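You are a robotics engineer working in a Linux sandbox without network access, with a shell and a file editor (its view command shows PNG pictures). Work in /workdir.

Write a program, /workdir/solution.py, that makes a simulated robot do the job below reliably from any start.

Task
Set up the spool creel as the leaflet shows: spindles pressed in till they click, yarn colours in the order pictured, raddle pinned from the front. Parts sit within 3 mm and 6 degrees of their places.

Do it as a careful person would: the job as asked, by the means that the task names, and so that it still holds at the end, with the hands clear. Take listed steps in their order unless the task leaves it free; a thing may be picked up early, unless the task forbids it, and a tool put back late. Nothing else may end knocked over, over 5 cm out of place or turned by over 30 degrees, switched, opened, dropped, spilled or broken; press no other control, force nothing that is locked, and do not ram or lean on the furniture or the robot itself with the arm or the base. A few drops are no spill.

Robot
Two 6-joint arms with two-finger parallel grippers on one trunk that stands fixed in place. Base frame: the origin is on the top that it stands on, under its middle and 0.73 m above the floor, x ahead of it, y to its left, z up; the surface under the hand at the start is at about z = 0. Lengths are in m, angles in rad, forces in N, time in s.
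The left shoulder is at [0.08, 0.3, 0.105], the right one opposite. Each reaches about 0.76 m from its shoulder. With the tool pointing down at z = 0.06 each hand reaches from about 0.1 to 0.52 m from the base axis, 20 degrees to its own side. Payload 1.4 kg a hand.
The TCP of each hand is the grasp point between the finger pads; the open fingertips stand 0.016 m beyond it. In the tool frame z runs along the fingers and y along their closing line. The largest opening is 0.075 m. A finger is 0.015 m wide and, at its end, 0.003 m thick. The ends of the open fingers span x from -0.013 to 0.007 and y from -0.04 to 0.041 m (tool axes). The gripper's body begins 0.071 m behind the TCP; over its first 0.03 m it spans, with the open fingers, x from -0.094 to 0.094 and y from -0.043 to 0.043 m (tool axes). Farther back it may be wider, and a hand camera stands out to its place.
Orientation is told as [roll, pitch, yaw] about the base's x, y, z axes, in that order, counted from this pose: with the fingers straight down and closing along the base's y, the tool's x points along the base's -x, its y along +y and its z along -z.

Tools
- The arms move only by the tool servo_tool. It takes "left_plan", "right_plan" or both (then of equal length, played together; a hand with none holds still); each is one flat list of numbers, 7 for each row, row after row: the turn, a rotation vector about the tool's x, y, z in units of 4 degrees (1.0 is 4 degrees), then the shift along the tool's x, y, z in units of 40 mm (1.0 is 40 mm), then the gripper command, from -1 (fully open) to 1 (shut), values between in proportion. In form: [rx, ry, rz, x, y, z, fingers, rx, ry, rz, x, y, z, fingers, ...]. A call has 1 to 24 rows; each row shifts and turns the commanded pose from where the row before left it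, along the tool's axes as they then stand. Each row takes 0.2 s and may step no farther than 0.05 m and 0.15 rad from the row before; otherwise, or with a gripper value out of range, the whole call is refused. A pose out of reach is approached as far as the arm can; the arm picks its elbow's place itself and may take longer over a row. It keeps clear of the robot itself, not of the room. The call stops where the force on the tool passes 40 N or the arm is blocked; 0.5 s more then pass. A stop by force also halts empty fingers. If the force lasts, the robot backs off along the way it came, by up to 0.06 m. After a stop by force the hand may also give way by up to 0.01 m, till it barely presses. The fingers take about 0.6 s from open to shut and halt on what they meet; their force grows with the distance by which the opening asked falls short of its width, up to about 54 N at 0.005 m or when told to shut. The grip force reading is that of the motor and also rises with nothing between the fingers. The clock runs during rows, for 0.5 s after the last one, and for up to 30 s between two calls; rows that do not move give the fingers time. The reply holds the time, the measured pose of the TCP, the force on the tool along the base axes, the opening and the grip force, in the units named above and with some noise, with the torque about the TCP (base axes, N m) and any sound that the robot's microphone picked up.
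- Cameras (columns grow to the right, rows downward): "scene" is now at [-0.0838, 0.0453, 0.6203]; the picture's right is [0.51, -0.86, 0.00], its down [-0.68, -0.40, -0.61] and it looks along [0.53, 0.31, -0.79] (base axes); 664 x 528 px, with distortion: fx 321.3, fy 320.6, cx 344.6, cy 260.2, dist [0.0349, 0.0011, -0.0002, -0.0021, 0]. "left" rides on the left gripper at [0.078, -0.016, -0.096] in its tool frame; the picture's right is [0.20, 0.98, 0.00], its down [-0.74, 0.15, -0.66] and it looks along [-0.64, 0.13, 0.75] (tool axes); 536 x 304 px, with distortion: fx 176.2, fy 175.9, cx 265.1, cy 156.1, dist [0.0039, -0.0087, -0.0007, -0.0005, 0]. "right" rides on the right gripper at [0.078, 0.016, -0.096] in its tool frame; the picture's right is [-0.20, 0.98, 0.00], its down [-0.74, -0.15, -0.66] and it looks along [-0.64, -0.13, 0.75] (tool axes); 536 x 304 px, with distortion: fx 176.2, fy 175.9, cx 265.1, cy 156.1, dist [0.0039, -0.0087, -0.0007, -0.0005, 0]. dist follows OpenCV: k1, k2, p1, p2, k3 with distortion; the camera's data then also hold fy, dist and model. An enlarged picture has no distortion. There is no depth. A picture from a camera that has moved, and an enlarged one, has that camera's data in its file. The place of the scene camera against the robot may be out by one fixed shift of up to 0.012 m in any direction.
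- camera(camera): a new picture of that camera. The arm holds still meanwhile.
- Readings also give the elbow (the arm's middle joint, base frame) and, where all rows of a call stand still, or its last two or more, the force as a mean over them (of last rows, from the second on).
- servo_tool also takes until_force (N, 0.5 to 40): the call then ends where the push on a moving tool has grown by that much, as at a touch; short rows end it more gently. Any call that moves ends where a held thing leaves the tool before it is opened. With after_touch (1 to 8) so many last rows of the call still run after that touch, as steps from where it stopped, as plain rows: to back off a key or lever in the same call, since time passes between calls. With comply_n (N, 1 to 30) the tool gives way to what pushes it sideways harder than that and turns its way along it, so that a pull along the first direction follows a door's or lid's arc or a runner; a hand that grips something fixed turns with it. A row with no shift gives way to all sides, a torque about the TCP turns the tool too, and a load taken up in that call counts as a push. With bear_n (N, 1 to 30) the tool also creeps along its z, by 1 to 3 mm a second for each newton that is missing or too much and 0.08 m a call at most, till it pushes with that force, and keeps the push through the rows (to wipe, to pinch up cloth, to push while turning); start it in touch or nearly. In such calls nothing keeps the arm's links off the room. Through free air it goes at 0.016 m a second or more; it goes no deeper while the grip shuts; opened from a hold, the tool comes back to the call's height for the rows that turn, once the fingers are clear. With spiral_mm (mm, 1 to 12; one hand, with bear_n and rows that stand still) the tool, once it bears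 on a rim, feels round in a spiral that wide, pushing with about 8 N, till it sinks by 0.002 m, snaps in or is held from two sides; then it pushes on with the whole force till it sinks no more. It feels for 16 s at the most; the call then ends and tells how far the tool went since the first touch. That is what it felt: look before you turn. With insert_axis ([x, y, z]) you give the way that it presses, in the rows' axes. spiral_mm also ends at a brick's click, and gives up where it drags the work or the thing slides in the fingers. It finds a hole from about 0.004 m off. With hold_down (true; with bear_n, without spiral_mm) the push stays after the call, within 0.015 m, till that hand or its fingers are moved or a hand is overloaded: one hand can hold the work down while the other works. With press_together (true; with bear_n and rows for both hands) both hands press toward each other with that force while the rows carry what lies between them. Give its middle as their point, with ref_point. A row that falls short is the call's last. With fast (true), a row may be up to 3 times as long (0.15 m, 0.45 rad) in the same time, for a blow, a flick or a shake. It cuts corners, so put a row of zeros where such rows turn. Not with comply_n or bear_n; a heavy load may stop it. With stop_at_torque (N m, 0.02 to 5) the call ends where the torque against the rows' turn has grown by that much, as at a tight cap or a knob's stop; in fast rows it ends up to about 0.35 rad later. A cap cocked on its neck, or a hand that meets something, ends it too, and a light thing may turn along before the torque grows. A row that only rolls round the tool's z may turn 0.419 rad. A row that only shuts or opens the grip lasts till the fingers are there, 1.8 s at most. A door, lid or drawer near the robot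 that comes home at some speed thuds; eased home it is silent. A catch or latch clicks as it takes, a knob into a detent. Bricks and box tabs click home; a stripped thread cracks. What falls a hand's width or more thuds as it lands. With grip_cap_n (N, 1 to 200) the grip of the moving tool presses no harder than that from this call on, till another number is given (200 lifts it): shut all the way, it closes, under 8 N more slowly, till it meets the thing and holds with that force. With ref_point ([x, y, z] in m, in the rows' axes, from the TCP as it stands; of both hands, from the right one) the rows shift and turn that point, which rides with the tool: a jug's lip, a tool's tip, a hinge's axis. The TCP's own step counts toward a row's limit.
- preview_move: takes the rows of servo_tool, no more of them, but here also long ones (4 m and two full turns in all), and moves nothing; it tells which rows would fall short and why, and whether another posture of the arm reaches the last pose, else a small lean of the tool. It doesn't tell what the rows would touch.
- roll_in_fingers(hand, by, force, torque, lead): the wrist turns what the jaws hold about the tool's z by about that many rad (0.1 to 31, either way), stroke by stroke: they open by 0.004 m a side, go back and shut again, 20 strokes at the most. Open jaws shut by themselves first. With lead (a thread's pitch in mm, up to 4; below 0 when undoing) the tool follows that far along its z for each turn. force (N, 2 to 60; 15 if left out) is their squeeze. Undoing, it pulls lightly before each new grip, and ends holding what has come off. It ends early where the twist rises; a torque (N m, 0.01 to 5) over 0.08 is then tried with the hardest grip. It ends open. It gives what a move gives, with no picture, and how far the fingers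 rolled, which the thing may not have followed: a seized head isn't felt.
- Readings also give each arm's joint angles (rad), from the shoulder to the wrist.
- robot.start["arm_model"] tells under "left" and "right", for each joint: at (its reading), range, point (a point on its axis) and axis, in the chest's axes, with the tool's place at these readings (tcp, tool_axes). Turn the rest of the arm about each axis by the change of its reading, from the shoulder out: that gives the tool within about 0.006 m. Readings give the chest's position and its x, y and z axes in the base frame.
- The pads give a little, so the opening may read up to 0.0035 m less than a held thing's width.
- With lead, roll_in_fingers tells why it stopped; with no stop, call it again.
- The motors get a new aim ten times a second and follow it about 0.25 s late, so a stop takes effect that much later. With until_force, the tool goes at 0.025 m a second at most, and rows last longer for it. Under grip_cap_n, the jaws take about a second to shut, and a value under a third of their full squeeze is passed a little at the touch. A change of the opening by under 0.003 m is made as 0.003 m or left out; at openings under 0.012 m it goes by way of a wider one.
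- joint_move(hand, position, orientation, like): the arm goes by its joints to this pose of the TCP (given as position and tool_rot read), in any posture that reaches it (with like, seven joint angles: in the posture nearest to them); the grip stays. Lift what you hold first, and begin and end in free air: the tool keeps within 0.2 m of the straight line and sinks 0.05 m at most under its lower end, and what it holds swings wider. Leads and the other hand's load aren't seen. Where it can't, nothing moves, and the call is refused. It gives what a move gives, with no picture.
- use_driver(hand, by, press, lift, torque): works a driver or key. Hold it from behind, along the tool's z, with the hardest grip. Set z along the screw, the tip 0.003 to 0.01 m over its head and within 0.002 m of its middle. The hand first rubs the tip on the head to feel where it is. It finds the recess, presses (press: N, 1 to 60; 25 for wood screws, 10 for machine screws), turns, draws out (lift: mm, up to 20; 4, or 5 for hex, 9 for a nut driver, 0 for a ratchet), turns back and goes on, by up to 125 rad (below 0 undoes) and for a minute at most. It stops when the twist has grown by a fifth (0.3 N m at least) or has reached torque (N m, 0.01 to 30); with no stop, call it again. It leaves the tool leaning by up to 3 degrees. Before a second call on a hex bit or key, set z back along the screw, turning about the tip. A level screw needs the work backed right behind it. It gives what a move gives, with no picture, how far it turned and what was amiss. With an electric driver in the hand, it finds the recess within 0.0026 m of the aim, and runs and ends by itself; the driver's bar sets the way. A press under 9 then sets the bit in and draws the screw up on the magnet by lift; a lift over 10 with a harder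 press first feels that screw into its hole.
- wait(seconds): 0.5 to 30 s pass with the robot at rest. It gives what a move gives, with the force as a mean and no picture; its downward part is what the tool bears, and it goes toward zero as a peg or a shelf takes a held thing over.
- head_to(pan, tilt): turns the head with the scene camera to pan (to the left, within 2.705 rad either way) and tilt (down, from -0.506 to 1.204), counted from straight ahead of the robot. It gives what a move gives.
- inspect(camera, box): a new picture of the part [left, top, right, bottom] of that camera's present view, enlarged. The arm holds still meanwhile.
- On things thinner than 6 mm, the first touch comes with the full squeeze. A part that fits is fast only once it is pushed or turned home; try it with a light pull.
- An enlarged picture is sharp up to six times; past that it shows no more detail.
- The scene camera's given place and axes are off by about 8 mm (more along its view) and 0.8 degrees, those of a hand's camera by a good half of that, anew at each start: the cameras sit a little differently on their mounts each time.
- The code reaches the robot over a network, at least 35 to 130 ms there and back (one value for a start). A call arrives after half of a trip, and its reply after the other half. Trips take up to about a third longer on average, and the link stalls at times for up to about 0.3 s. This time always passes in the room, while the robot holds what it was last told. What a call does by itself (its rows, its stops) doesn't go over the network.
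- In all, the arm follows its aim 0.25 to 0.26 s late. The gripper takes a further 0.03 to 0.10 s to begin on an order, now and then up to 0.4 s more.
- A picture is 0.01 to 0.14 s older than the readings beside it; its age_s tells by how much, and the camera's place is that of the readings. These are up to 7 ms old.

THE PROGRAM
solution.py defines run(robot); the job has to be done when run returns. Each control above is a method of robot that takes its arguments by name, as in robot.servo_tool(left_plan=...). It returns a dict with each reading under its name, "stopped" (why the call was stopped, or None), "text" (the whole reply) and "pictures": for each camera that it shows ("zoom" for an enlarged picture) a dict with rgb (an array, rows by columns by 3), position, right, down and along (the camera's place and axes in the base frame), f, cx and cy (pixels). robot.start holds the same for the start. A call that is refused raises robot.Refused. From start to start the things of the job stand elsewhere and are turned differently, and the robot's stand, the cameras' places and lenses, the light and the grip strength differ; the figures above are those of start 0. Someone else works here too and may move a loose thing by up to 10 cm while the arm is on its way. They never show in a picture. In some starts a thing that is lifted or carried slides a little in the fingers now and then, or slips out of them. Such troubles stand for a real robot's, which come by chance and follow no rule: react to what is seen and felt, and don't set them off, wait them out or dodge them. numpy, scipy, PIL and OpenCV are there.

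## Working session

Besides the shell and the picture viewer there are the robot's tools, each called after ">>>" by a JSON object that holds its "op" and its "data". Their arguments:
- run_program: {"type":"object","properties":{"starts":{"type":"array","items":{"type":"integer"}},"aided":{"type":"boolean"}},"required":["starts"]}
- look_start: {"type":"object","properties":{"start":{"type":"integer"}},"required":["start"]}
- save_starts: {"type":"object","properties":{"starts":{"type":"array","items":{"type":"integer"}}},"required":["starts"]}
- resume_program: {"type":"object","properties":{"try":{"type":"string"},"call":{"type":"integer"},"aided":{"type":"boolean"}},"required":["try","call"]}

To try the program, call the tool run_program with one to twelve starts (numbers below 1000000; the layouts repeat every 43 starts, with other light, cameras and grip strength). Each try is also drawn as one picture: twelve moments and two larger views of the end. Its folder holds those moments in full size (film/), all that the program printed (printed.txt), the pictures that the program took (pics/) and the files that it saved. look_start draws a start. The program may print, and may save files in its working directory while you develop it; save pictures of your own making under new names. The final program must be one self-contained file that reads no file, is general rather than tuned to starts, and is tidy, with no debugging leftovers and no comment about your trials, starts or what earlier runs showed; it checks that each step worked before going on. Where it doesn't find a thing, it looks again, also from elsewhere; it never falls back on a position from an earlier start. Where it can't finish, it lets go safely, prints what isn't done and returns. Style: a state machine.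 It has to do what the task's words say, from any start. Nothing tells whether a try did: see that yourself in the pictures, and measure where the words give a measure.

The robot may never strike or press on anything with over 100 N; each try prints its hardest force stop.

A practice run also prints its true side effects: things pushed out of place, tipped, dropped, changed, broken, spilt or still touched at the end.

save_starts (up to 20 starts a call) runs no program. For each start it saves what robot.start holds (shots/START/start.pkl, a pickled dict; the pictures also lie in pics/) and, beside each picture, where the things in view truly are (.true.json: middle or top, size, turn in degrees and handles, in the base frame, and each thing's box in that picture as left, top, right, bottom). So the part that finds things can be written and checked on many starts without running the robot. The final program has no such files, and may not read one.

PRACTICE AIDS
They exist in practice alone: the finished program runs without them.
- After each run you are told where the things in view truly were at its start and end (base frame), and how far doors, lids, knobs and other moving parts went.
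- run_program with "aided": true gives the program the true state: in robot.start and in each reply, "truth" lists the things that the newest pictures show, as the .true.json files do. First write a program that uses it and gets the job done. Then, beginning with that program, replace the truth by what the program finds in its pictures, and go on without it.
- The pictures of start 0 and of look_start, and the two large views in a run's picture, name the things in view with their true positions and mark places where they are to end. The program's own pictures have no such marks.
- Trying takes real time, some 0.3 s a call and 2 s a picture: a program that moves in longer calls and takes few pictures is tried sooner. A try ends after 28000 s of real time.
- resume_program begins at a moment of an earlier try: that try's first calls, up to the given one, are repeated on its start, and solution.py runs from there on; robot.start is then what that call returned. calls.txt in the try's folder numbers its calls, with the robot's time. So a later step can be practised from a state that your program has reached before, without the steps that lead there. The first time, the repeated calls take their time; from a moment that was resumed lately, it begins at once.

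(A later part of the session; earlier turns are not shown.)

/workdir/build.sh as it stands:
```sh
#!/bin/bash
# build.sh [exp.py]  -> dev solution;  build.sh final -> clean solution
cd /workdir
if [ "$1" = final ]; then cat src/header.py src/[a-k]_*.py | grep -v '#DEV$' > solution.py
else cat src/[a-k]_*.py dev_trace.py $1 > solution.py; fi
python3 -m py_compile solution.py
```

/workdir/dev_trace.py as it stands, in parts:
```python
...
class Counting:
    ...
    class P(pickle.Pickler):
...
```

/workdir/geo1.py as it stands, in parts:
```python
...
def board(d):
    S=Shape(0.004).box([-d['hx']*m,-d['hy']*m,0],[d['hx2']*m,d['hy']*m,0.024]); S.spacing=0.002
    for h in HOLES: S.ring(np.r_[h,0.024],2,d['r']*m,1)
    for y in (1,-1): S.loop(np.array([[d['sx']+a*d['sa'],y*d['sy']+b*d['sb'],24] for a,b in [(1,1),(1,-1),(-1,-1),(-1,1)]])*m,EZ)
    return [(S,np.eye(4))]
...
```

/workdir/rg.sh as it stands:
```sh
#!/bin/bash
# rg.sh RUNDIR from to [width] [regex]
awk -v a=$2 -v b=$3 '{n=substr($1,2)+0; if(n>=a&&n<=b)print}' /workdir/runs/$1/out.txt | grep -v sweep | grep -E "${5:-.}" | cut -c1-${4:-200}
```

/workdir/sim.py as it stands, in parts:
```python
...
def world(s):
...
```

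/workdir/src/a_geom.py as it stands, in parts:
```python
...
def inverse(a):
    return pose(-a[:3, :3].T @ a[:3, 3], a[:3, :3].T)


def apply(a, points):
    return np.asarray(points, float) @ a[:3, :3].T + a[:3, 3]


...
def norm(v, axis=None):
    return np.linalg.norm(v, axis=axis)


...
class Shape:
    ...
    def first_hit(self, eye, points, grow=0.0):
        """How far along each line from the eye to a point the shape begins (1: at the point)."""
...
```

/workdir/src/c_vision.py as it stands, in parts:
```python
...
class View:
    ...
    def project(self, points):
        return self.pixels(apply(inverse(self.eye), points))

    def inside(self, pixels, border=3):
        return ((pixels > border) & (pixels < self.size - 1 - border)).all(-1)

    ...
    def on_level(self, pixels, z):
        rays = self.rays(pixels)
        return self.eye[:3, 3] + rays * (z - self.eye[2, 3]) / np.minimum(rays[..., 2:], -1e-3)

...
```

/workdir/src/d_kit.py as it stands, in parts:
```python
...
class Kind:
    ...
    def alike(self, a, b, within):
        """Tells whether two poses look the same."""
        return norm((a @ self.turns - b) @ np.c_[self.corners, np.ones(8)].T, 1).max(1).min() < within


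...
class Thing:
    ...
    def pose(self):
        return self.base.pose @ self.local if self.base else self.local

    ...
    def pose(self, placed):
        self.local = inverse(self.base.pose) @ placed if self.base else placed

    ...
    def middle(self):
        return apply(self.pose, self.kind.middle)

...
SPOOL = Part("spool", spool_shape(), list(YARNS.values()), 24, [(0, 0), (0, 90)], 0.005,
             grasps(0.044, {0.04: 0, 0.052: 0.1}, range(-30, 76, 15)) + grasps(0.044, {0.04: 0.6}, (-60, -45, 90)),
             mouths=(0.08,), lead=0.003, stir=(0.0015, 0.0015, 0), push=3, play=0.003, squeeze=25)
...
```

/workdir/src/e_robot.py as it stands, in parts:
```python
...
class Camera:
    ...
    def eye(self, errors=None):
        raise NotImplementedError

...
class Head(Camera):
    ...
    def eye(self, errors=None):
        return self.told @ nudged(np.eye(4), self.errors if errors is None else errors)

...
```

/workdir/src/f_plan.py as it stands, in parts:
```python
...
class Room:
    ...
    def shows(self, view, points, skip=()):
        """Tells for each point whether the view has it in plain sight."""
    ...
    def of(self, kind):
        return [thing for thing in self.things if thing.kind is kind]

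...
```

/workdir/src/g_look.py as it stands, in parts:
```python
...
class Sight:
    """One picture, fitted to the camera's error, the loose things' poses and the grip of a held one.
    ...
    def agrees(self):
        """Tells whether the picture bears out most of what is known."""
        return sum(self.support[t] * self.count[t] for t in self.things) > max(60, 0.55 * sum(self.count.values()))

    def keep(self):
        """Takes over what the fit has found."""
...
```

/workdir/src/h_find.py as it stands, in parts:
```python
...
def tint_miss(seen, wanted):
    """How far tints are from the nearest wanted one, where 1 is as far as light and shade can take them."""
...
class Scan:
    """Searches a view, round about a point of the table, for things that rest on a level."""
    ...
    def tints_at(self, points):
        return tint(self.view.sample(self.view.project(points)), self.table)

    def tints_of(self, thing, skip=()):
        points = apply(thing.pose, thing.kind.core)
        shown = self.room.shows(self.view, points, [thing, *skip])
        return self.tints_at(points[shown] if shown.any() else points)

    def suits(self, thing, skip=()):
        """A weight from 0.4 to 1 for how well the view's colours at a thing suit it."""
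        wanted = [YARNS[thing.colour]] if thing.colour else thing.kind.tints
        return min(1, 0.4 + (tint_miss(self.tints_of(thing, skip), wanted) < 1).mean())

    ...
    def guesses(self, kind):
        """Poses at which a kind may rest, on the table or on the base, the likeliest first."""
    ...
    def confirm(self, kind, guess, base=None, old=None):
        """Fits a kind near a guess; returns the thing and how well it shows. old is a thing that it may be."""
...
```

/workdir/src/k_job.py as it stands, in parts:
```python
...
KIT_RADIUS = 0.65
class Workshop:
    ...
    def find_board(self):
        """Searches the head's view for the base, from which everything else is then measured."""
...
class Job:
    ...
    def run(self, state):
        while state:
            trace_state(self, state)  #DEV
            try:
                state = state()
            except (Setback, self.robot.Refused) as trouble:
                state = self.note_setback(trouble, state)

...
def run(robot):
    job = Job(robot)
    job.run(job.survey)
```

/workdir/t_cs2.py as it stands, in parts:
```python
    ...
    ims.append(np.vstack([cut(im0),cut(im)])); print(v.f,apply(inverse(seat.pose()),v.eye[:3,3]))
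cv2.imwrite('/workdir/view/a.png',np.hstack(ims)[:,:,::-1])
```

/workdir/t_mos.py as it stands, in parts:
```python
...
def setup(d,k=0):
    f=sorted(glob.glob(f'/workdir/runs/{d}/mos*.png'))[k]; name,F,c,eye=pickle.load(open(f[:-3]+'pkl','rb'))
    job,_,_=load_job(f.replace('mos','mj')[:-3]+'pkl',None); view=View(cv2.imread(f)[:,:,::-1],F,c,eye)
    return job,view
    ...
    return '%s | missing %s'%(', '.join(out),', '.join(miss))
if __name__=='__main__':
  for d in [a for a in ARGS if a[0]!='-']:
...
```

View /workdir/runs/050_start1/film.png

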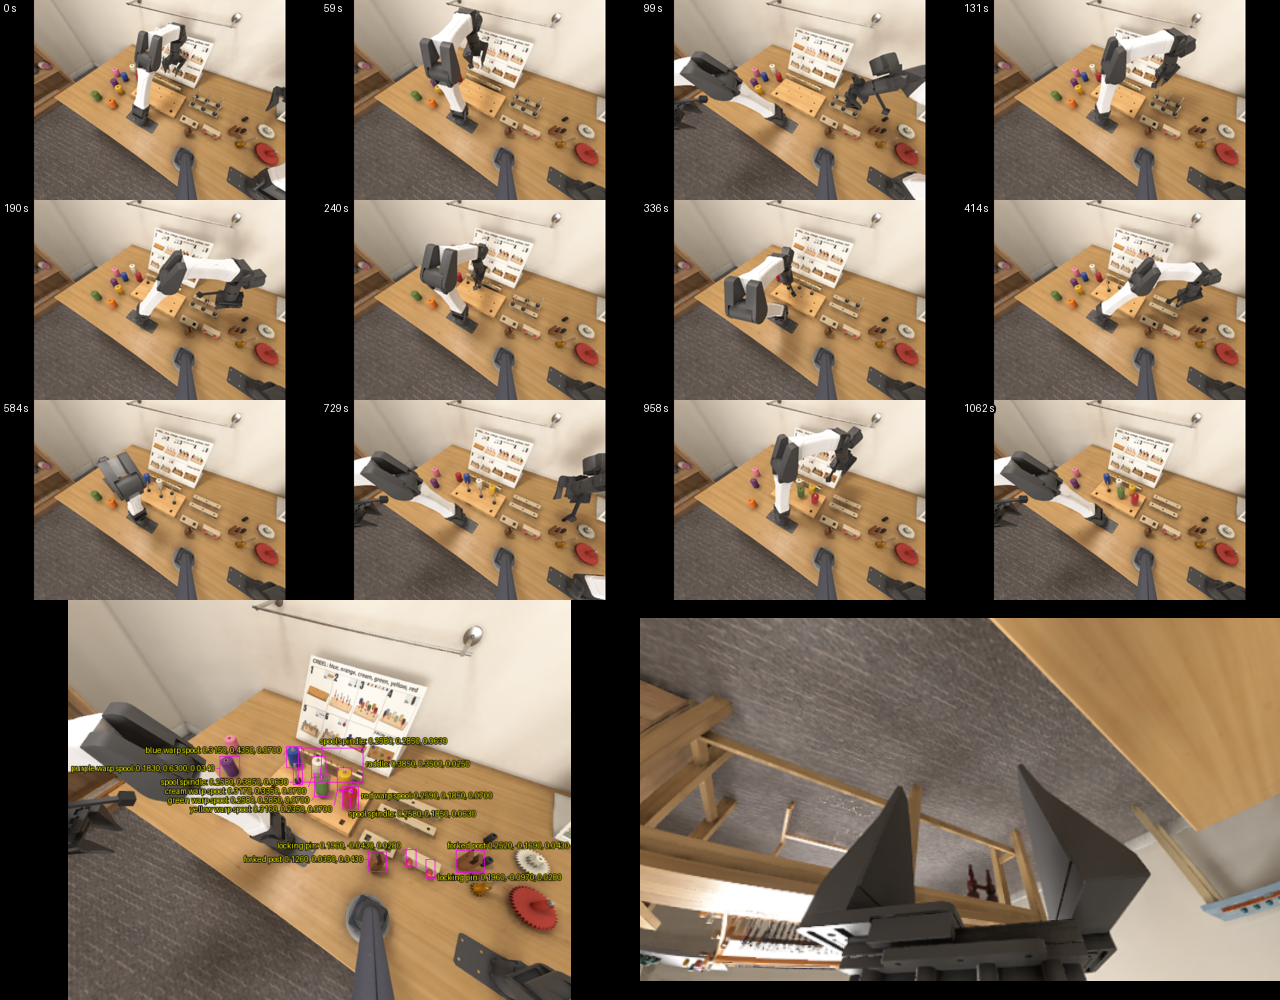

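```bash
cd /workdir; cat > /tmp/o1.py <<'E'
import sys; sys.argv=['x']+sys.argv[1:]
A=sys.argv[1:]
exec(open('/workdir/t_mos.py').read().split("if __name__")[0])
d=A[0]; P=np.array([float(A[1]),float(A[2]),34])/1000
n=len(glob.glob(f'/workdir/runs/{d}/mos*.png')); ims=[]
for k in range(n):
    job,view=setup(d,k); room=job.shop.room
    sh=room.shows(view,P[None])[0]; px=view.project(P[None])[0]; ins=view.inside(px[None])[0] and apply(inverse(view.eye),P)[2]>0
    print(k,sorted(glob.glob(f'/workdir/runs/{d}/mos*.png'))[k][-8:-4],'shown' if sh else 'hid' if ins else '-',px.round(),(view.eye[:3,3]*1000).round(),len(room.of(SPOOL)))
    if ins:
        x,y=px.astype(int); im=np.pad(view.rgb,((100,100),(100,100),(0,0)))[y:y+200,x:x+200].copy(); cv2.putText(im,str(k),(5,20),0,.7,(255,255,0),2); ims.append(im)
while len(ims)%6: ims.append(ims[0]*0)
cv2.imwrite('/workdir/view/a.png',np.vstack([np.hstack(ims[i:i+6]) for i in range(0,len(ims),6)])[:,:,::-1])
E
python3 /tmp/o1.py 050_start1 51 518 | head -32
```

```text
0 0018 hid [594. 802.] [-89.  44. 615.] 0
1 0032 shown [697. 107.] [146. 409. 207.] 6
2 0048 - [3178. -602.] [  52. -220.  208.] 5
3 0409 hid [600. 812.] [-90.  40. 620.] 5
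4 0505 hid [600. 811.] [-90.  40. 619.] 6
5 0511 - [823. -60.] [151. 470. 210.] 6
6 0517 shown [776. 225.] [109. 236. 209.] 7
7 0523 - [ 77287. -54575.] [315. 530. 208.] 7
8 0529 - [102727. -52929.] [303. 288. 210.] 7
9 0535 - [ 23757. -20079.] [ 44. 208. 260.] 7
10 0541 - [106983. -66694.] [260. 138. 207.] 8
11 0552 hid [875. 263.] [   9. -236.  207.] 8
12 0562 - [ 44923. -59990.] [155. 681. 209.] 8
13 0570 - [204594. -83952.] [ 257. -156.  206.] 8
14 0577 shown [261. 306.] [227. -53. 145.] 8
15 0588 - [-152897.  -58653.] [211.   3. 142.] 8
16 0690 hid [600. 811.] [-90.  40. 620.] 8
17 0698 hid [681. 284.] [ 84.  29. 206.] 8
18 0707 shown [628. 207.] [143. 317. 211.] 8
19 0713 - [2546. -688.] [251. 347. 208.] 8
20 0720 - [ -8757. -80225.] [ 69. 223. 209.] 8
21 0726 - [108151. -59910.] [263. 180. 209.] 8
22 0733 - [ 59776. -55093.] [241. 608. 207.] 8
23 0740 - [ 93819. -79588.] [173.  43. 209.] 8
24 0748 - [ 91718. -60135.] [394. 513. 207.] 8
25 0754 - [ 31810. -52988.] [118. 601. 207.] 8
26 0763 - [ 77123. -99069.] [ 89. -91. 205.] 8
27 0775 shown [245. 292.] [205.  47. 141.] 8
28 0782 - [ 201455. -103459.] [ 353. -176.  207.] 8
29 0791 - [101713. -55152.] [358. 350. 208.] 8
```

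View /workdir/view/a.png

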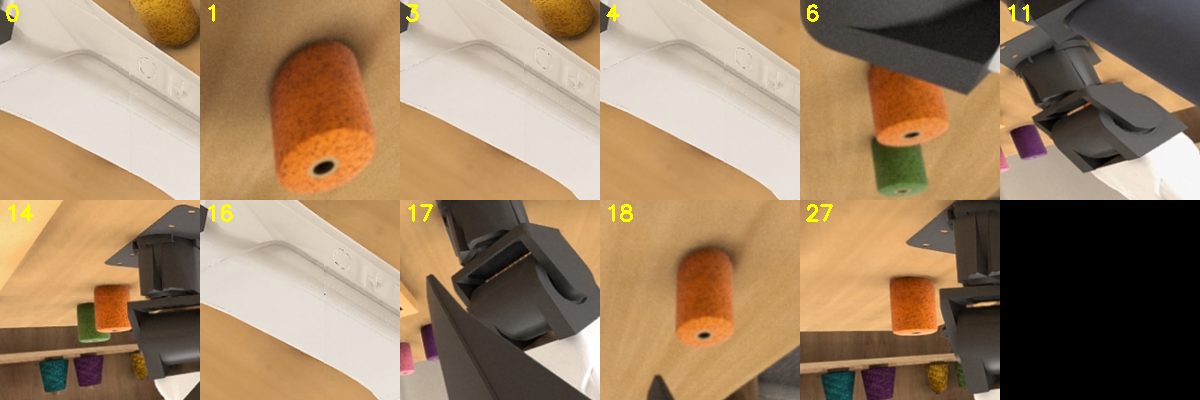

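```bash
cd /workdir; ./build.sh >/dev/null 2>&1; ./rg.sh 050_start1 18 50 200 | head -40; cat > /tmp/o2.py <<'E'
import sys; A=sys.argv[1:]
exec(open('/workdir/t_mos.py').read().split("if __name__")[0])
d=A[0]; P=np.array([float(A[1]),float(A[2]),34])/1000; k=int(A[3])
job,view=setup(d,k); room=job.shop.room
cam=min(job.shop.arms+[job.shop.head],key=lambda a: norm(a.eye()[:3,3]-view.eye[:3,3]))
s=Sight(room,cam,[view],marks=room.things).run(); print('agrees',s.agrees(),{t.name:(round(s.support[t],2),s.count[t]) for t in s.things})
if s.agrees(): s.keep()
scan=Scan(room,cam,view,P,0.2); print('table',scan.table,'tint',scan.tints_at(P[None]),tint_miss(scan.tints_at(P[None]),SPOOL.tints))
for g in scan.guesses(SPOOL)[:10]:
    t,r=scan.confirm(SPOOL,g); print((apply(g,SPOOL.middle)*1000).round(),t.name,(t.middle*1000).round(),'up' if t.pose[2,2]>.9 else 'lying',round(r,2),round(scan.suits(t),2), np.median(scan.tints_of(t),0).round(2))
E
python3 /tmp/o2.py 050_start1 51 518 1;  python3 /tmp/o2.py 050_start1 51 518 18
```

```text
[18 22s] FOUND base 0.94 [259. 309.  12.] yaw 1  
[18 22s]    pic 1 s f872 r57 base 0.94/260 | [-2.1 -1.9  5.7  0.4 -0.4 -0. ] [0.8 0.8 0.  0.  0.  0. ]
[18 22s]    pic 2 s f872 r16 base 0.94/260 | [-0.1 -0.1 -0.1  0.  -0.   0. ]
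[18 22s] FOUND leaflet 0.84 [552. 336. 125.] yaw 0  
[18 22s] FOUND post holder 0.89 [197.  51.   9.] yaw 1  
[18 22s]    found? post 0.09 [198.  15.  45.] yaw -0  in post holder
[18 22s] FOUND post 0.89 [131.  33.  43.] yaw 130  
[18 22s] FOUND post 0.84 [ 259. -171.   43.] yaw 94  
[18 22s] FOUND pin block 1.05 [206. -72.  20.] yaw 1  
[18 22s] FOUND spindle rack 1.05 [318.  10.   9.] yaw 1  
[18 22s] FOUND spindle rack 1.04 [388.  11.   9.] yaw 1  
[18 22s] FOUND raddle 0.85 [387. 352.  26.] yaw -0  
[18 22s] FOUND spindle 0.92 [390. -60.  57.] yaw 1  in spindle rack
[18 22s] FOUND spindle 0.87 [389.  11.  57.] yaw 1  in spindle rack
[18 22s] FOUND spindle 0.85 [387.  81.  57.] yaw 1  in spindle rack
[18 22s] FOUND spindle 0.79 [318.  10.  57.] yaw 1  in spindle rack
[18 22s] FOUND spindle 0.75 [317.  80.  57.] yaw 1  in spindle rack
[18 22s] FOUND spindle 0.74 [319. -60.  57.] yaw 1  in spindle rack
[18 22s] FOUND pin 0.89 [202. -99.  27.] yaw 180 lying in pin block
[18 22s] FOUND pin 0.85 [201. -45.  27.] yaw -180 lying in pin block
[18 22s] FOUND raddle rests 0.84 [410. 312.   9.] yaw 1  
[18 22s] FOUND blue spool 0.88 [266. 615.  34.] yaw 0  
[18 22s] FOUND red spool 0.86 [320. 523.  34.] yaw 0  
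[18 22s] FOUND yellow spool 0.81 [153. 558.  34.] yaw 0  
[18 22s] FOUND purple spool 0.87 [181. 629.  34.] yaw 0  
[18 22s] FOUND pink spool 0.79 [270. 704.  34.] yaw 0  
[18 22s] FOUND cream spool 0.73 [370. 622.  34.] yaw 0  
[18 22s]    found? cream spool 0.46 [ 361. -323.   22.] yaw 54 lying 
[18 22s] leaflet ['blue', 'orange', 'cream', 'green', 'yellow', 'red'] [0.54 0.71 0.34 0.25 0.4  0.29]
[18 22s]    pic 3 s f872 r11 leaflet 0.84/260 holder 0.92/260 post 0.89/254 post 0.83/260 block 0.87/207 rack 0.82/208 rack 0.89/174 raddle 0.85/260 rests 0.84/122 spool 0.88/154 spool 0.85/154 spool 
[18 22s] STATE look_round cpu 45 wall 232 mem 309
[22 61s]    pic 4 l f152 r48 base 0.93/106 leaflet 0.51/260 rack 0.65/39 raddle 0.70/260 spindle 0.92/2 spindle 0.75/107 rests 0.74/165 spool 0.97/44 spool 0.79/153 spool 0.70/136 | [-0.9  0.8  2.8 -0
[24 64s]    pic 5 l f152 r15 leaflet 0.71/260 | [ 4.4  0.2 -4.7 -0.6  0.5 -0.2]
[26 69s]    pic 6 l f152 r8 base 0.96/80 leaflet 0.52/260 raddle 0.81/260 rests 0.87/94 spool 0.79/135 spool 0.85/135 spool 0.77/116 spool 0.66/154 | [-0.5 -0.5 -0.2  0.4  0.9  0. ]
[32 74s]    pic 7 l f304 r21 spool 0.52/153 spool 0.42/111 spool 0.42/151 spool 0.56/127 spool 0.43/110 spool 0.36/146 | [ 6.2 -6.9 -0.5 -0.2 -0.9 -0.6]
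[32 74s]    found? green spool 0.60 [ 19. 673.  34.] yaw 0  
[32 74s] STATE look_round cpu 48 wall 269 mem 309
[37 91s]    pic 8 r f152 r42 base 0.81/260 leaflet 0.65/260 holder 0.89/260 post 0.88/260 post 0.84/84 block 0.88/117 rack 0.67/219 rack 0.74/196 raddle 0.62/260 spindle 0.72/139 spindle 0.83/129 spin
[39 94s]    pic 9 r f152 r9 base 0.95/260 leaflet 0.67/260 rack 0.72/200 rack 0.86/182 raddle 0.64/260 spindle 0.84/140 spindle 0.75/139 spindle 0.77/95 spindle 0.78/139 spindle 0.75/138 spindle 0.85/
[41 99s]    pic 10 r f152 r8 base 0.82/260 leaflet 0.55/260 holder 0.93/209 post 0.96/175 rack 0.67/86 rack 0.80/101 raddle 0.72/260 spindle 0.61/11 spindle 0.82/139 spindle 0.83/139 spindle 0.77/129 
agrees False {'blue spool': (0.52, 153), 'red spool': (0.42, 111), 'yellow spool': (0.42, 151), 'purple spool': (0.56, 127), 'pink spool': (0.43, 110), 'cream spool': (0.36, 146)}
table [189.29 145.17  91.59] tint [[ 0.48 -0.86 -0.44]] [1.17]
[ 21. 668.  34.] green spool [ 23. 666.  34.] up 0.61 1 [-0.41 -0.44 -0.84]
[ 36. 528.  34.] orange spool [ 36. 527.  34.] up 0.51 1 [ 0.46 -0.67 -0.41]
[ 21. 673.  22.] green spool [ 19. 678.  22.] lying 0.5 1 [-0.41 -0.44 -0.87]
[ 11. 703.  22.] green spool [  7. 712.  22.] lying 0.45 1 [-0.42 -0.23 -0.56]
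[ -4. 713.  22.] green spool [ -5. 712.  22.] lying 0.41 1 [-0.45 -0.39 -0.72]
[  1. 688.  22.] green spool [  5. 685.  22.] lying 0.44 1 [-0.39 -0.32 -0.72]
[ 31. 538.  22.] orange spool [ 29. 538.  22.] lying 0.41 1 [ 0.45 -0.73 -0.37]
[156. 648.  22.] spool [156. 648.  22.] lying 0.0 0.85 [-0.01 -0.23  0.11]
[156. 648.  22.] spool [156. 648.  22.] lying 0.0 0.76 [-0.01 -0.01  0.01]
[226. 673.  34.] cream spool [229. 675.  34.] up 0.15 0.4 [ 0.02  0.04 -0.15]
agrees True {'base': (0.89, 122), 'leaflet': (0.58, 22), 'raddle': (0.55, 13), 'spindle': (0.84, 10), 'blue spool': (0.67, 122), 'purple spool': (0.81, 125), 'pink spool': (0.73, 131)}
table [197.28 151.95  96.74] tint [[ 0.53 -1.23 -0.58]] [1.9]
[ 51. 518.  34.] orange spool [ 50. 517.  34.] up 0.6 0.88 [ 0.46 -0.7  -0.44]
[ 46. 528.  22.] orange spool [ 47. 525.  22.] lying 0.46 0.88 [ 0.48 -0.79 -0.48]
[ 56. 508.  34.] orange spool [ 50. 517.  34.] up 0.6 0.88 [ 0.46 -0.7  -0.44]
[176. 603.  34.] spool [176. 603.  34.] up 0.0 1 [ 0.33  0.89 -1.08]
[ 41. 538.  22.] orange spool [ 42. 541.  22.] lying 0.37 0.95 [ 0.45 -0.78 -0.42]
[181. 603.  22.] spool [181. 603.  22.] lying 0.0 0.87 [ 0.14  0.41 -0.98]
[251. 688.  22.] spool [251. 688.  22.] lying 0.0 0.95 [ 0.18  0.31 -0.39]
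[ 26. 553.  22.] orange spool [ 28. 546.  22.] lying 0.25 0.97 [ 0.34 -0.44 -0.14]
[251. 688.  22.] spool [251. 688.  22.] lying 0.0 0.99 [ 0.28  0.4  -0.35]
[ 36. 563.  22.] orange spool [ 36. 563.  22.] lying 0.14 0.93 [ 0.28 -0.29 -0.01]
```

```bash
cd /workdir; cat src/c_vision.py; grep -n "def first_hit" -A28 src/a_geom.py; ls runs/*/mos*.png | cut -d/ -f2 | uniq -c | awk '{printf "%s:%s ",$2,$1}'
```

```text
# ----------------------------------------------------------------------------------------------
# Pictures, and fitting the edges of known shapes to them
# ----------------------------------------------------------------------------------------------

def camera_pose(picture):
    axes = np.array([picture["right"], picture["down"], picture["along"]], float).T
    return pose(picture["position"], Rotation.from_matrix(axes).as_matrix())


class View:
    """A picture without distortion, and eye, the pose of its camera."""

    def __init__(self, rgb, f, centre, eye):
        self.rgb, self.f, self.centre, self.eye = np.ascontiguousarray(rgb), f, np.array(centre), eye
        self.size = np.array(self.rgb.shape[1::-1])
        self.smooth = cv2.GaussianBlur(self.rgb.astype(np.float32), (0, 0), 0.7)

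    def pixels(self, local):
        return local[..., :2] / np.maximum(local[..., 2:], 1e-3) * self.f + self.centre

    def project(self, points):
        return self.pixels(apply(inverse(self.eye), points))

    def inside(self, pixels, border=3):
        return ((pixels > border) & (pixels < self.size - 1 - border)).all(-1)

    def rays(self, pixels):
        flat = (np.asarray(pixels, float) - self.centre) / self.f
        return np.concatenate([flat, np.ones_like(flat[..., :1])], -1) @ self.eye[:3, :3].T

    def on_level(self, pixels, z):
        rays = self.rays(pixels)
        return self.eye[:3, 3] + rays * (z - self.eye[2, 3]) / np.minimum(rays[..., 2:], -1e-3)

    def sample(self, pixels, image=None):
        """Values of the image at an array of pixels of any shape."""
        image = self.smooth if image is None else image
        flat = pixels.reshape(-1, 2).astype(np.float32)
        grid = np.pad(flat, ((0, 512 - len(flat) % 512), (0, 0))).reshape(-1, 512, 2)
        values = cv2.remap(image, grid, None, cv2.INTER_LINEAR, borderMode=cv2.BORDER_REPLICATE)
        return values.reshape(-1, *image.shape[2:])[:len(flat)].reshape(pixels.shape[:-1] + image.shape[2:])


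def visible_edges(view, shape, placed, hiders=(), most=260):
    """Edge points and tangents that show in the view. Poses are given in the camera's frame."""
    eye = inverse(placed)[:3, 3]
    points, tangents = shape.edges_from(eye)
    local = apply(placed, points)
    keep = (local[:, 2] > 0.02) & (view is None or view.inside(view.pixels(local)))
    keep &= norm(np.cross(tangents, unit(points - eye)), 1) > 0.15
    points, tangents, local = points[keep], tangents[keep], local[keep]
    keep = shape.first_hit(eye, points, -0.0002) > 1 - 0.0008 / norm(local, 1)
    for other, other_placed, grow in hiders:
        back = inverse(other_placed)
        keep &= other.first_hit(back[:3, 3], apply(back, local), grow) > 1 - 0.004 / norm(local, 1)
    chosen = np.flatnonzero(keep)
    if len(chosen) > most:
        chosen = chosen[np.linspace(0, len(chosen) - 1, most).astype(int)]
    return points[chosen], tangents[chosen]


def edge_normals(view, placed, points, tangents):
    pixels = view.pixels(apply(placed, points))
    along = unit(view.pixels(apply(placed, points + 1e-4 * tangents)) - pixels)
    return pixels, along[:, ::-1] * (1, -1)


def edge_candidates(view, pixels, normals, reach, count=3):
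    """Offsets along the normals of the clearest edges within reach, and how clear each is (0..1)."""
    steps = np.arange(-reach - 2, reach + 3)
    aside = np.array([-1.5, 0, 1.5])[:, None, None, None] * (normals[:, ::-1] * (1, -1))[:, None]
    where = pixels[:, None] + steps[:, None] * normals[:, None]
    colours = view.sample(where + aside).mean(0)
    level = (colours[:, 3:-1] + colours[:, 1:-3]).mean(2) / 2 + 50
    slope = norm(colours[:, 2:] - colours[:, :-2], 2)
    before, middle, after = slope[:, :-2], slope[:, 1:-1], slope[:, 2:]
    peaks = np.where((middle > before) & (middle >= after) & view.inside(where[:, 2:-2], 1), middle / level, 0)
    offsets = steps[2:-2] + 0.5 * (before - after) / np.minimum(before - 2 * middle + after, -1e-6)
    order = np.argsort(-peaks, 1)[:, :count]
    clear = np.clip((np.take_along_axis(peaks, order, 1) - 0.03) / 0.12, 0, 1)
    return np.take_along_axis(offsets, order, 1), clear


class Fit:
    """Finds the parameters at which the edges of shapes lie on the edges in pictures.

    scene(x) lists (view, shape, the shape's pose in the camera's frame, hiders) for parameters x,
    which are expected about zero with the given covariance.
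    """

    def __init__(self, scene, covariance, start=None):
        self.scene, self.prior = scene, np.linalg.inv(covariance)
        self.x = np.zeros(len(covariance)) if start is None else np.array(start, float)
        self.covariance, self.information = covariance, np.zeros_like(covariance)
        self.support, self.counts = [], []

    def _measure(self, reach):
        terms = self.scene(self.x)
        moved = [self.scene(self.x + 1e-5 * e) for e in np.eye(len(self.x))]
        found = []
        for k, (view, shape, placed, hiders) in enumerate(terms):
            points, tangents = visible_edges(view, shape, placed, hiders)
            pixels, normals = edge_normals(view, placed, points, tangents)
            slopes = [((view.pixels(apply(m[k][2], points)) - pixels) * normals).sum(1) / 1e-5 for m in moved]
            found.append((np.array(slopes).T, *edge_candidates(view, pixels, normals, reach)))
        self.counts = [len(f[0]) for f in found]
        return [np.vstack(part) for part in zip(*found)]

    def _best_step(self, slopes, offsets, clear, widths, step):
        for width in widths:
            misses = offsets - (slopes @ step)[:, None]
            weights = clear * np.exp(-0.5 * (misses / width) ** 2)
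            weights /= weights.sum(1, keepdims=True) + 0.3
            noise = 4 * max(width, 1.0) ** 2
            information = slopes.T @ (weights.sum(1)[:, None] * slopes) / noise
            pull = slopes.T @ (weights * offsets).sum(1) / noise - self.prior @ self.x
            step = np.linalg.solve(information + self.prior, pull)
        misses = offsets - (slopes @ step)[:, None]
        hits = (clear * np.exp(-0.5 * (misses / 1.2) ** 2)).max(1)
        score = hits.sum() - 0.5 * (self.x + step) @ self.prior @ (self.x + step)
        return score, step, information, hits

    def run(self, reach=12, tries=12):
        """Fits within so many pixels of the start, from several first guesses; returns itself."""
        random = np.random.default_rng(0)
        for stage, now in enumerate((reach, max(4, reach // 3), 3)):
            slopes, offsets, clear = self._measure(int(now))
            if not len(slopes):
                self.support = [0.0] * len(self.counts)
                return self
            zero = np.zeros(len(self.x))
            results = [self._best_step(slopes, offsets, clear, np.geomspace(now / 2, 0.8, 8), zero)]
            for _ in range(tries if stage == 0 else 0):
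                guess = random.multivariate_normal(zero, self.covariance)
                guess *= min(1, 0.5 * now / (np.std(slopes @ guess) + 1e-9))
                results.append(self._best_step(slopes, offsets, clear, np.geomspace(max(now / 4, 1), 0.8, 8), guess))
            self.score, step, self.information, hits = max(results, key=lambda r: r[0])
            self.x = self.x + step
        self.covariance = np.linalg.inv(self.information + self.prior)
        self.support = [float(h.mean()) if len(h) else 0.0 for h in np.split(hits, np.cumsum(self.counts)[:-1])]
        return self
161:    def first_hit(self, eye, points, grow=0.0):
162-        """How far along each line from the eye to a point the shape begins (1: at the point)."""
163-        way = points - eye
164-        way = np.where(np.abs(way) < 1e-9, 1e-9, way)
165-        best = np.full(len(points), np.inf)
166-        for centre, half in self.boxes:
167-            a, b = (centre - half - grow - eye) / way, (centre + half + grow - eye) / way
168-            near, far = np.minimum(a, b).max(1), np.maximum(a, b).min(1)
169-            best = np.where((near < far) & (far > 0), np.minimum(best, near), best)
170-        for centre, axis, radius, half in self.rods:
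171-            flat = [i for i in range(3) if i != axis]
172-            start, d = (eye - centre)[flat], way[:, flat]
173-            square, middle = (d * d).sum(1), -(d @ start)
174-            root = middle ** 2 - square * (start @ start - (radius + grow) ** 2)
175-            reach = np.sqrt(np.maximum(root, 0))
176-            a, b = ((centre[axis] + s * (half + grow) - eye[axis]) / way[:, axis] for s in (-1, 1))
177-            near = np.maximum((middle - reach) / square, np.minimum(a, b))
178-            far = np.minimum((middle + reach) / square, np.maximum(a, b))
179-            best = np.where((root > 0) & (near < far) & (far > 0), np.minimum(best, near), best)
180-        return best
181-
182-    def distance(self, points):
183-        """Signed distance of points from the shape."""
184-        best = np.full(len(points), np.inf)
185-        beyond = [np.abs(points - centre) - half for centre, half in self.boxes]
186-        for centre, axis, radius, half in self.rods:
187-            d = points - centre
188-            beyond.append(np.c_[norm(np.delete(d, axis, 1), 1) - radius, np.abs(d[:, axis]) - half])
189-        for d in beyond:
043_start43:3 043_start52:5 043_start56:2 043_start57:3 043_start60:5 043_start65:3 043_start66:5 043_start67:3 043_start73:3 043_start74:3 046_start126:7 046_start43:2 046_start44:3 046_start52:2 046_start56:1 046_start57:3 046_start65:3 046_start66:3 046_start67:3 046_start98:27 047_start126:7 047_start21:3 047_start27:6 047_start46:2 047_start49:3 047_start52:3 047_start54:2 047_start56:1 047_start78:2 047_start86:4 048_start126:2 048_start16:2 048_start21:3 048_start43:3 048_start46:2 048_start52:3 048_start54:2 048_start56:1 048_start78:2 048_start8:7 050_start1:30 050_start15:3 050_start17:4 050_start2:3 050_start28:4 050_start36:4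 050_start39:38 050_start41:31 050_start57:6 050_start6:6 
```

```bash
cd /workdir; cat > /tmp/o3.py <<'E'
import sys; A=sys.argv[1:]
exec(open('/workdir/t_mos.py').read().split("if __name__")[0])
rng=np.random.default_rng(0)
HALO=rng.uniform(SPOOL.shape.low-0.012,SPOOL.shape.high+0.012,(400,3))
def halo(scan,t):
    eye=apply(inverse(t.pose),scan.view.eye[:3,3])
    pts=apply(t.pose,HALO[np.isinf(t.kind.shape.first_hit(eye,HALO,0.004))])
    pts=pts[scan.view.inside(scan.view.project(pts))]
    if not len(pts): return 0,0
    inner=scan.tints_of(t); med=np.median(inner,0)
    return (tint_miss(inner,[med])<0.8).mean(),(tint_miss(scan.tints_at(pts),[med])>0.8).mean()
out=open('/workdir/view/spools_%s.txt'%A[0],'w')
for d in A[1:]:
  s=int(d.split('start')[1]); fs=sorted(glob.glob(f'/workdir/runs/{d}/mos*.png')); B,T=world(s%43)
  for k in range(min(len(fs),14)):
    try: job,view=setup(d,k)
    except Exception as e: print(d,k,'ERR',e); continue
    w=job.shop; room=w.room
    if w.board is None:
        w.head.mosaic=lambda n: view; w.find_board()
    cam=min(w.arms+[w.head],key=lambda a: norm(a.eye()[:3,3]-view.eye[:3,3]))
    sg=Sight(room,cam,[view],marks=[t for t in room.things if not any(t is a.held for a in w.arms)]).run()
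    if sg.agrees(): sg.keep()
    room.things[:]=[t for t in room.things if t.kind is not SPOOL or t.home]
    c,r=(w.board.middle,KIT_RADIUS) if cam is w.head else (view.on_level(view.size[None]*(.5,.35),0)[0],0.22)
    scan=Scan(room,cam,view,c,r); M=B@inverse(w.board.pose); seen=[]
    for g in scan.guesses(SPOOL)[:22]:
        t,rt=scan.confirm(SPOOL,g)
        if rt<0.4 or any(SPOOL.alike(t.pose,o,0.006) for o in seen): continue
        seen.append(t.pose)
        e,u=min([(norm(apply(M,t.middle)-u.middle)*1000,u.colour) for u in T if u.kind is SPOOL])
        up=t.pose[2,2]>.9
        lab='T' if e<25 and u==t.colour and up else 'dup' if e<45 and u==t.colour else 'F'
        print(d,k,'head' if cam is w.head else 'hand',lab,t.colour,'up' if up else 'lie','%.2f %.2f %.2f %.2f'%(rt,scan.suits(t),*halo(scan,t)),'%d %d'%tuple(t.middle[:2]*1000),file=out,flush=True)
E
(python3 /tmp/o3.py a 050_start1 050_start15 050_start17 050_start2 050_start28 050_start36 048_start8 047_start27 > /tmp/o3a.log 2>&1 &  python3 /tmp/o3.py b 050_start39 050_start41 050_start57 050_start6 047_start126 046_start98 > /tmp/o3b.log 2>&1; wait); tail -3 /tmp/o3?.log; wc -l view/spools_?.txt
```

```text
Still running in the background as job /tmp/bash_jobs.1000/3eef02898944 (pid 15090).
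```

```bash
cd /workdir; ls /tmp/bash_jobs.1000/3eef02898944; cat /tmp/bash_jobs.1000/3eef02898944/stdout; tail -n 3 /tmp/o3a.log; tail -n 3 /tmp/o3b.log; wc -l view/spools_?.txt; pgrep -af o3.py
```

```text
pid
rc
stderr
stdout
waiter
  519 view/spools_a.txt
  543 view/spools_b.txt
 1062 total
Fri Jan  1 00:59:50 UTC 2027
  519 view/spools_a.txt
  543 view/spools_b.txt
 1062 total
```

```bash
cd /workdir; cat > /tmp/o4.py <<'E'
import numpy as np
R=[l.split() for f in 'ab' for l in open(f'/workdir/view/spools_{f}.txt') if 'ERR' not in l]
def q(a): return ' '.join('%.2f'%x for x in np.percentile(a,[0,5,25,50,75,95,100])) if len(a) else ''
for cream in (False,True):
  for lab in ('T','dup','F'):
    for up in ('up','lie'):
      r=np.array([[float(x) for x in l[6:10]] for l in R if l[3]==lab and l[5]==up and (l[4]=='cream')==cream])
      if len(r): print('cream' if cream else 'vivid',lab,up,len(r),'| rt',q(r[:,0]),'| in',q(r[:,2]),'| halo',q(r[:,3]),'| new',q(r[:,0]+.6*(r[:,2]*r[:,3]-.65)))
print()
L=sorted([l for l in R if l[3]!='T'],key=lambda l:-(float(l[6])+.6*(float(l[8])*float(l[9])-.65)))[:22]
for l in L: print(' '.join(l))
print()
L=sorted([l for l in R if l[3]=='T'],key=lambda l:(float(l[6])+.6*(float(l[8])*float(l[9])-.65)))[:25]
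for l in L: print(' '.join(l))
E
python3 /tmp/o4.py
```

```text
vivid T up 217 | rt 0.44 0.65 0.74 0.81 0.85 0.89 0.91 | in 0.12 0.65 0.83 0.90 0.93 0.97 0.98 | halo 0.96 1.00 1.00 1.00 1.00 1.00 1.00 | new 0.31 0.71 0.87 0.95 1.00 1.05 1.08
vivid dup up 14 | rt 0.40 0.46 0.72 0.79 0.80 0.86 0.86 | in 0.40 0.48 0.62 0.81 0.87 0.88 0.89 | halo 1.00 1.00 1.00 1.00 1.00 1.00 1.00 | new 0.50 0.59 0.71 0.77 0.91 1.00 1.00
vivid dup lie 309 | rt 0.40 0.43 0.48 0.55 0.59 0.64 0.87 | in 0.17 0.63 0.87 0.93 0.97 0.98 1.00 | halo 0.77 0.85 0.96 1.00 1.00 1.00 1.00 | new 0.14 0.43 0.59 0.69 0.76 0.80 1.03
vivid F up 11 | rt 0.45 0.51 0.77 0.79 0.81 0.84 0.84 | in 0.45 0.55 0.78 0.78 0.86 0.93 0.93 | halo 1.00 1.00 1.00 1.00 1.00 1.00 1.00 | new 0.44 0.45 0.85 0.87 0.94 1.01 1.01
vivid F lie 71 | rt 0.40 0.41 0.43 0.46 0.50 0.56 0.60 | in 0.05 0.24 0.57 0.72 0.88 0.95 1.00 | halo 0.65 0.82 0.86 0.91 0.95 1.00 1.00 | new 0.05 0.19 0.38 0.46 0.55 0.62 0.73
cream T up 23 | rt 0.55 0.60 0.70 0.75 0.78 0.83 0.83 | in 0.60 0.60 0.74 0.88 0.93 0.95 0.95 | halo 0.96 0.97 0.99 1.00 1.00 1.00 1.00 | new 0.56 0.63 0.78 0.84 0.93 0.99 1.00
cream dup lie 26 | rt 0.43 0.46 0.53 0.55 0.59 0.62 0.63 | in 0.60 0.77 0.80 0.85 0.97 0.98 0.98 | halo 0.89 0.94 0.98 1.00 1.00 1.00 1.00 | new 0.39 0.54 0.61 0.68 0.73 0.80 0.83
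cream F up 15 | rt 0.42 0.42 0.46 0.51 0.60 0.79 0.79 | in 0.22 0.31 0.54 0.61 0.78 0.99 1.00 | halo 0.04 0.31 0.54 0.59 0.76 0.97 0.97 | new 0.10 0.14 0.25 0.34 0.44 0.85 0.85
cream F lie 376 | rt 0.40 0.41 0.44 0.49 0.53 0.62 0.77 | in 0.00 0.40 0.64 0.88 0.97 1.00 1.00 | halo 0.00 0.14 0.44 0.61 0.82 0.98 1.00 | new 0.05 0.17 0.28 0.38 0.49 0.61 0.69

050_start36 3 head dup green lie 0.87 1.00 0.92 1.00 123 655
047_start27 3 head F purple up 0.84 1.00 0.93 1.00 169 528
047_start27 4 head F purple up 0.84 1.00 0.93 1.00 169 528
047_start27 4 head dup red up 0.86 1.00 0.88 1.00 322 458
047_start27 5 head F purple up 0.83 1.00 0.93 1.00 169 528
047_start27 5 head dup red up 0.86 1.00 0.88 1.00 322 458
047_start27 3 head dup red up 0.86 1.00 0.87 1.00 323 458
050_start1 3 head dup yellow lie 0.80 1.00 0.92 1.00 158 569
050_start6 4 head dup orange up 0.80 1.00 0.87 1.00 218 449
050_start36 3 head dup orange lie 0.72 1.00 0.94 1.00 126 511
047_start27 4 head F pink up 0.79 1.00 0.80 1.00 259 603
047_start27 5 head F pink up 0.79 1.00 0.80 1.00 259 603
047_start27 3 head F pink up 0.79 1.00 0.78 1.00 259 603
050_start41 13 hand dup purple lie 0.68 1.00 0.97 0.99 231 534
050_start41 13 hand dup purple lie 0.68 1.00 0.96 0.98 231 534
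047_start27 3 head F cream up 0.79 1.00 0.78 0.97 347 551
047_start27 4 head F cream up 0.79 1.00 0.78 0.97 347 551
047_start27 5 head F cream up 0.79 1.00 0.78 0.97 347 551
047_start27 3 head F blue up 0.77 1.00 0.78 1.00 266 527
047_start27 4 head F blue up 0.77 1.00 0.78 1.00 265 527
047_start27 5 head F blue up 0.77 1.00 0.78 1.00 265 527
046_start98 2 head dup yellow lie 0.66 1.00 0.95 1.00 294 552

050_start57 1 hand T pink up 0.63 0.87 0.12 0.99 337 747
046_start98 4 hand T pink up 0.44 1.00 0.68 0.98 278 715
050_start1 6 hand T orange up 0.56 0.83 0.60 1.00 49 517
047_start126 1 hand T cream up 0.60 1.00 0.60 0.98 365 770
050_start1 1 hand T pink up 0.45 1.00 0.86 1.00 261 724
046_start98 6 hand T cream up 0.65 1.00 0.60 1.00 419 616
050_start1 1 hand T red up 0.49 1.00 0.89 1.00 315 536
050_start1 1 hand T orange up 0.51 1.00 0.88 1.00 35 527
050_start41 0 head T pink up 0.73 1.00 0.52 1.00 319 603
050_start57 1 hand T yellow up 0.58 0.67 0.80 1.00 297 566
050_start41 1 hand T pink up 0.69 1.00 0.63 1.00 320 603
047_start126 0 head T cream up 0.67 1.00 0.68 0.99 348 777
047_start27 1 hand T blue up 0.69 1.00 0.65 1.00 265 527
050_start1 1 hand T yellow up 0.50 1.00 0.98 1.00 142 571
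046_start98 12 hand T cream up 0.55 1.00 0.90 1.00 419 615
050_start57 0 head T yellow up 0.72 0.87 0.63 1.00 298 567
046_start98 4 hand T purple up 0.72 1.00 0.64 1.00 181 624
050_start28 0 head T cream up 0.75 1.00 0.60 1.00 427 657
050_start41 0 head T orange up 0.81 1.00 0.50 1.00 165 438
050_start6 1 hand T purple up 0.68 1.00 0.73 1.00 173 528
048_start8 1 head T yellow up 0.68 1.00 0.75 1.00 342 499
050_start36 1 hand T pink up 0.74 1.00 0.67 0.98 302 759
050_start57 0 head T orange up 0.83 1.00 0.53 1.00 177 527
050_start1 1 hand T blue up 0.58 1.00 0.95 1.00 261 635
050_start15 0 head T yellow up 0.79 1.00 0.60 1.00 230 344
```

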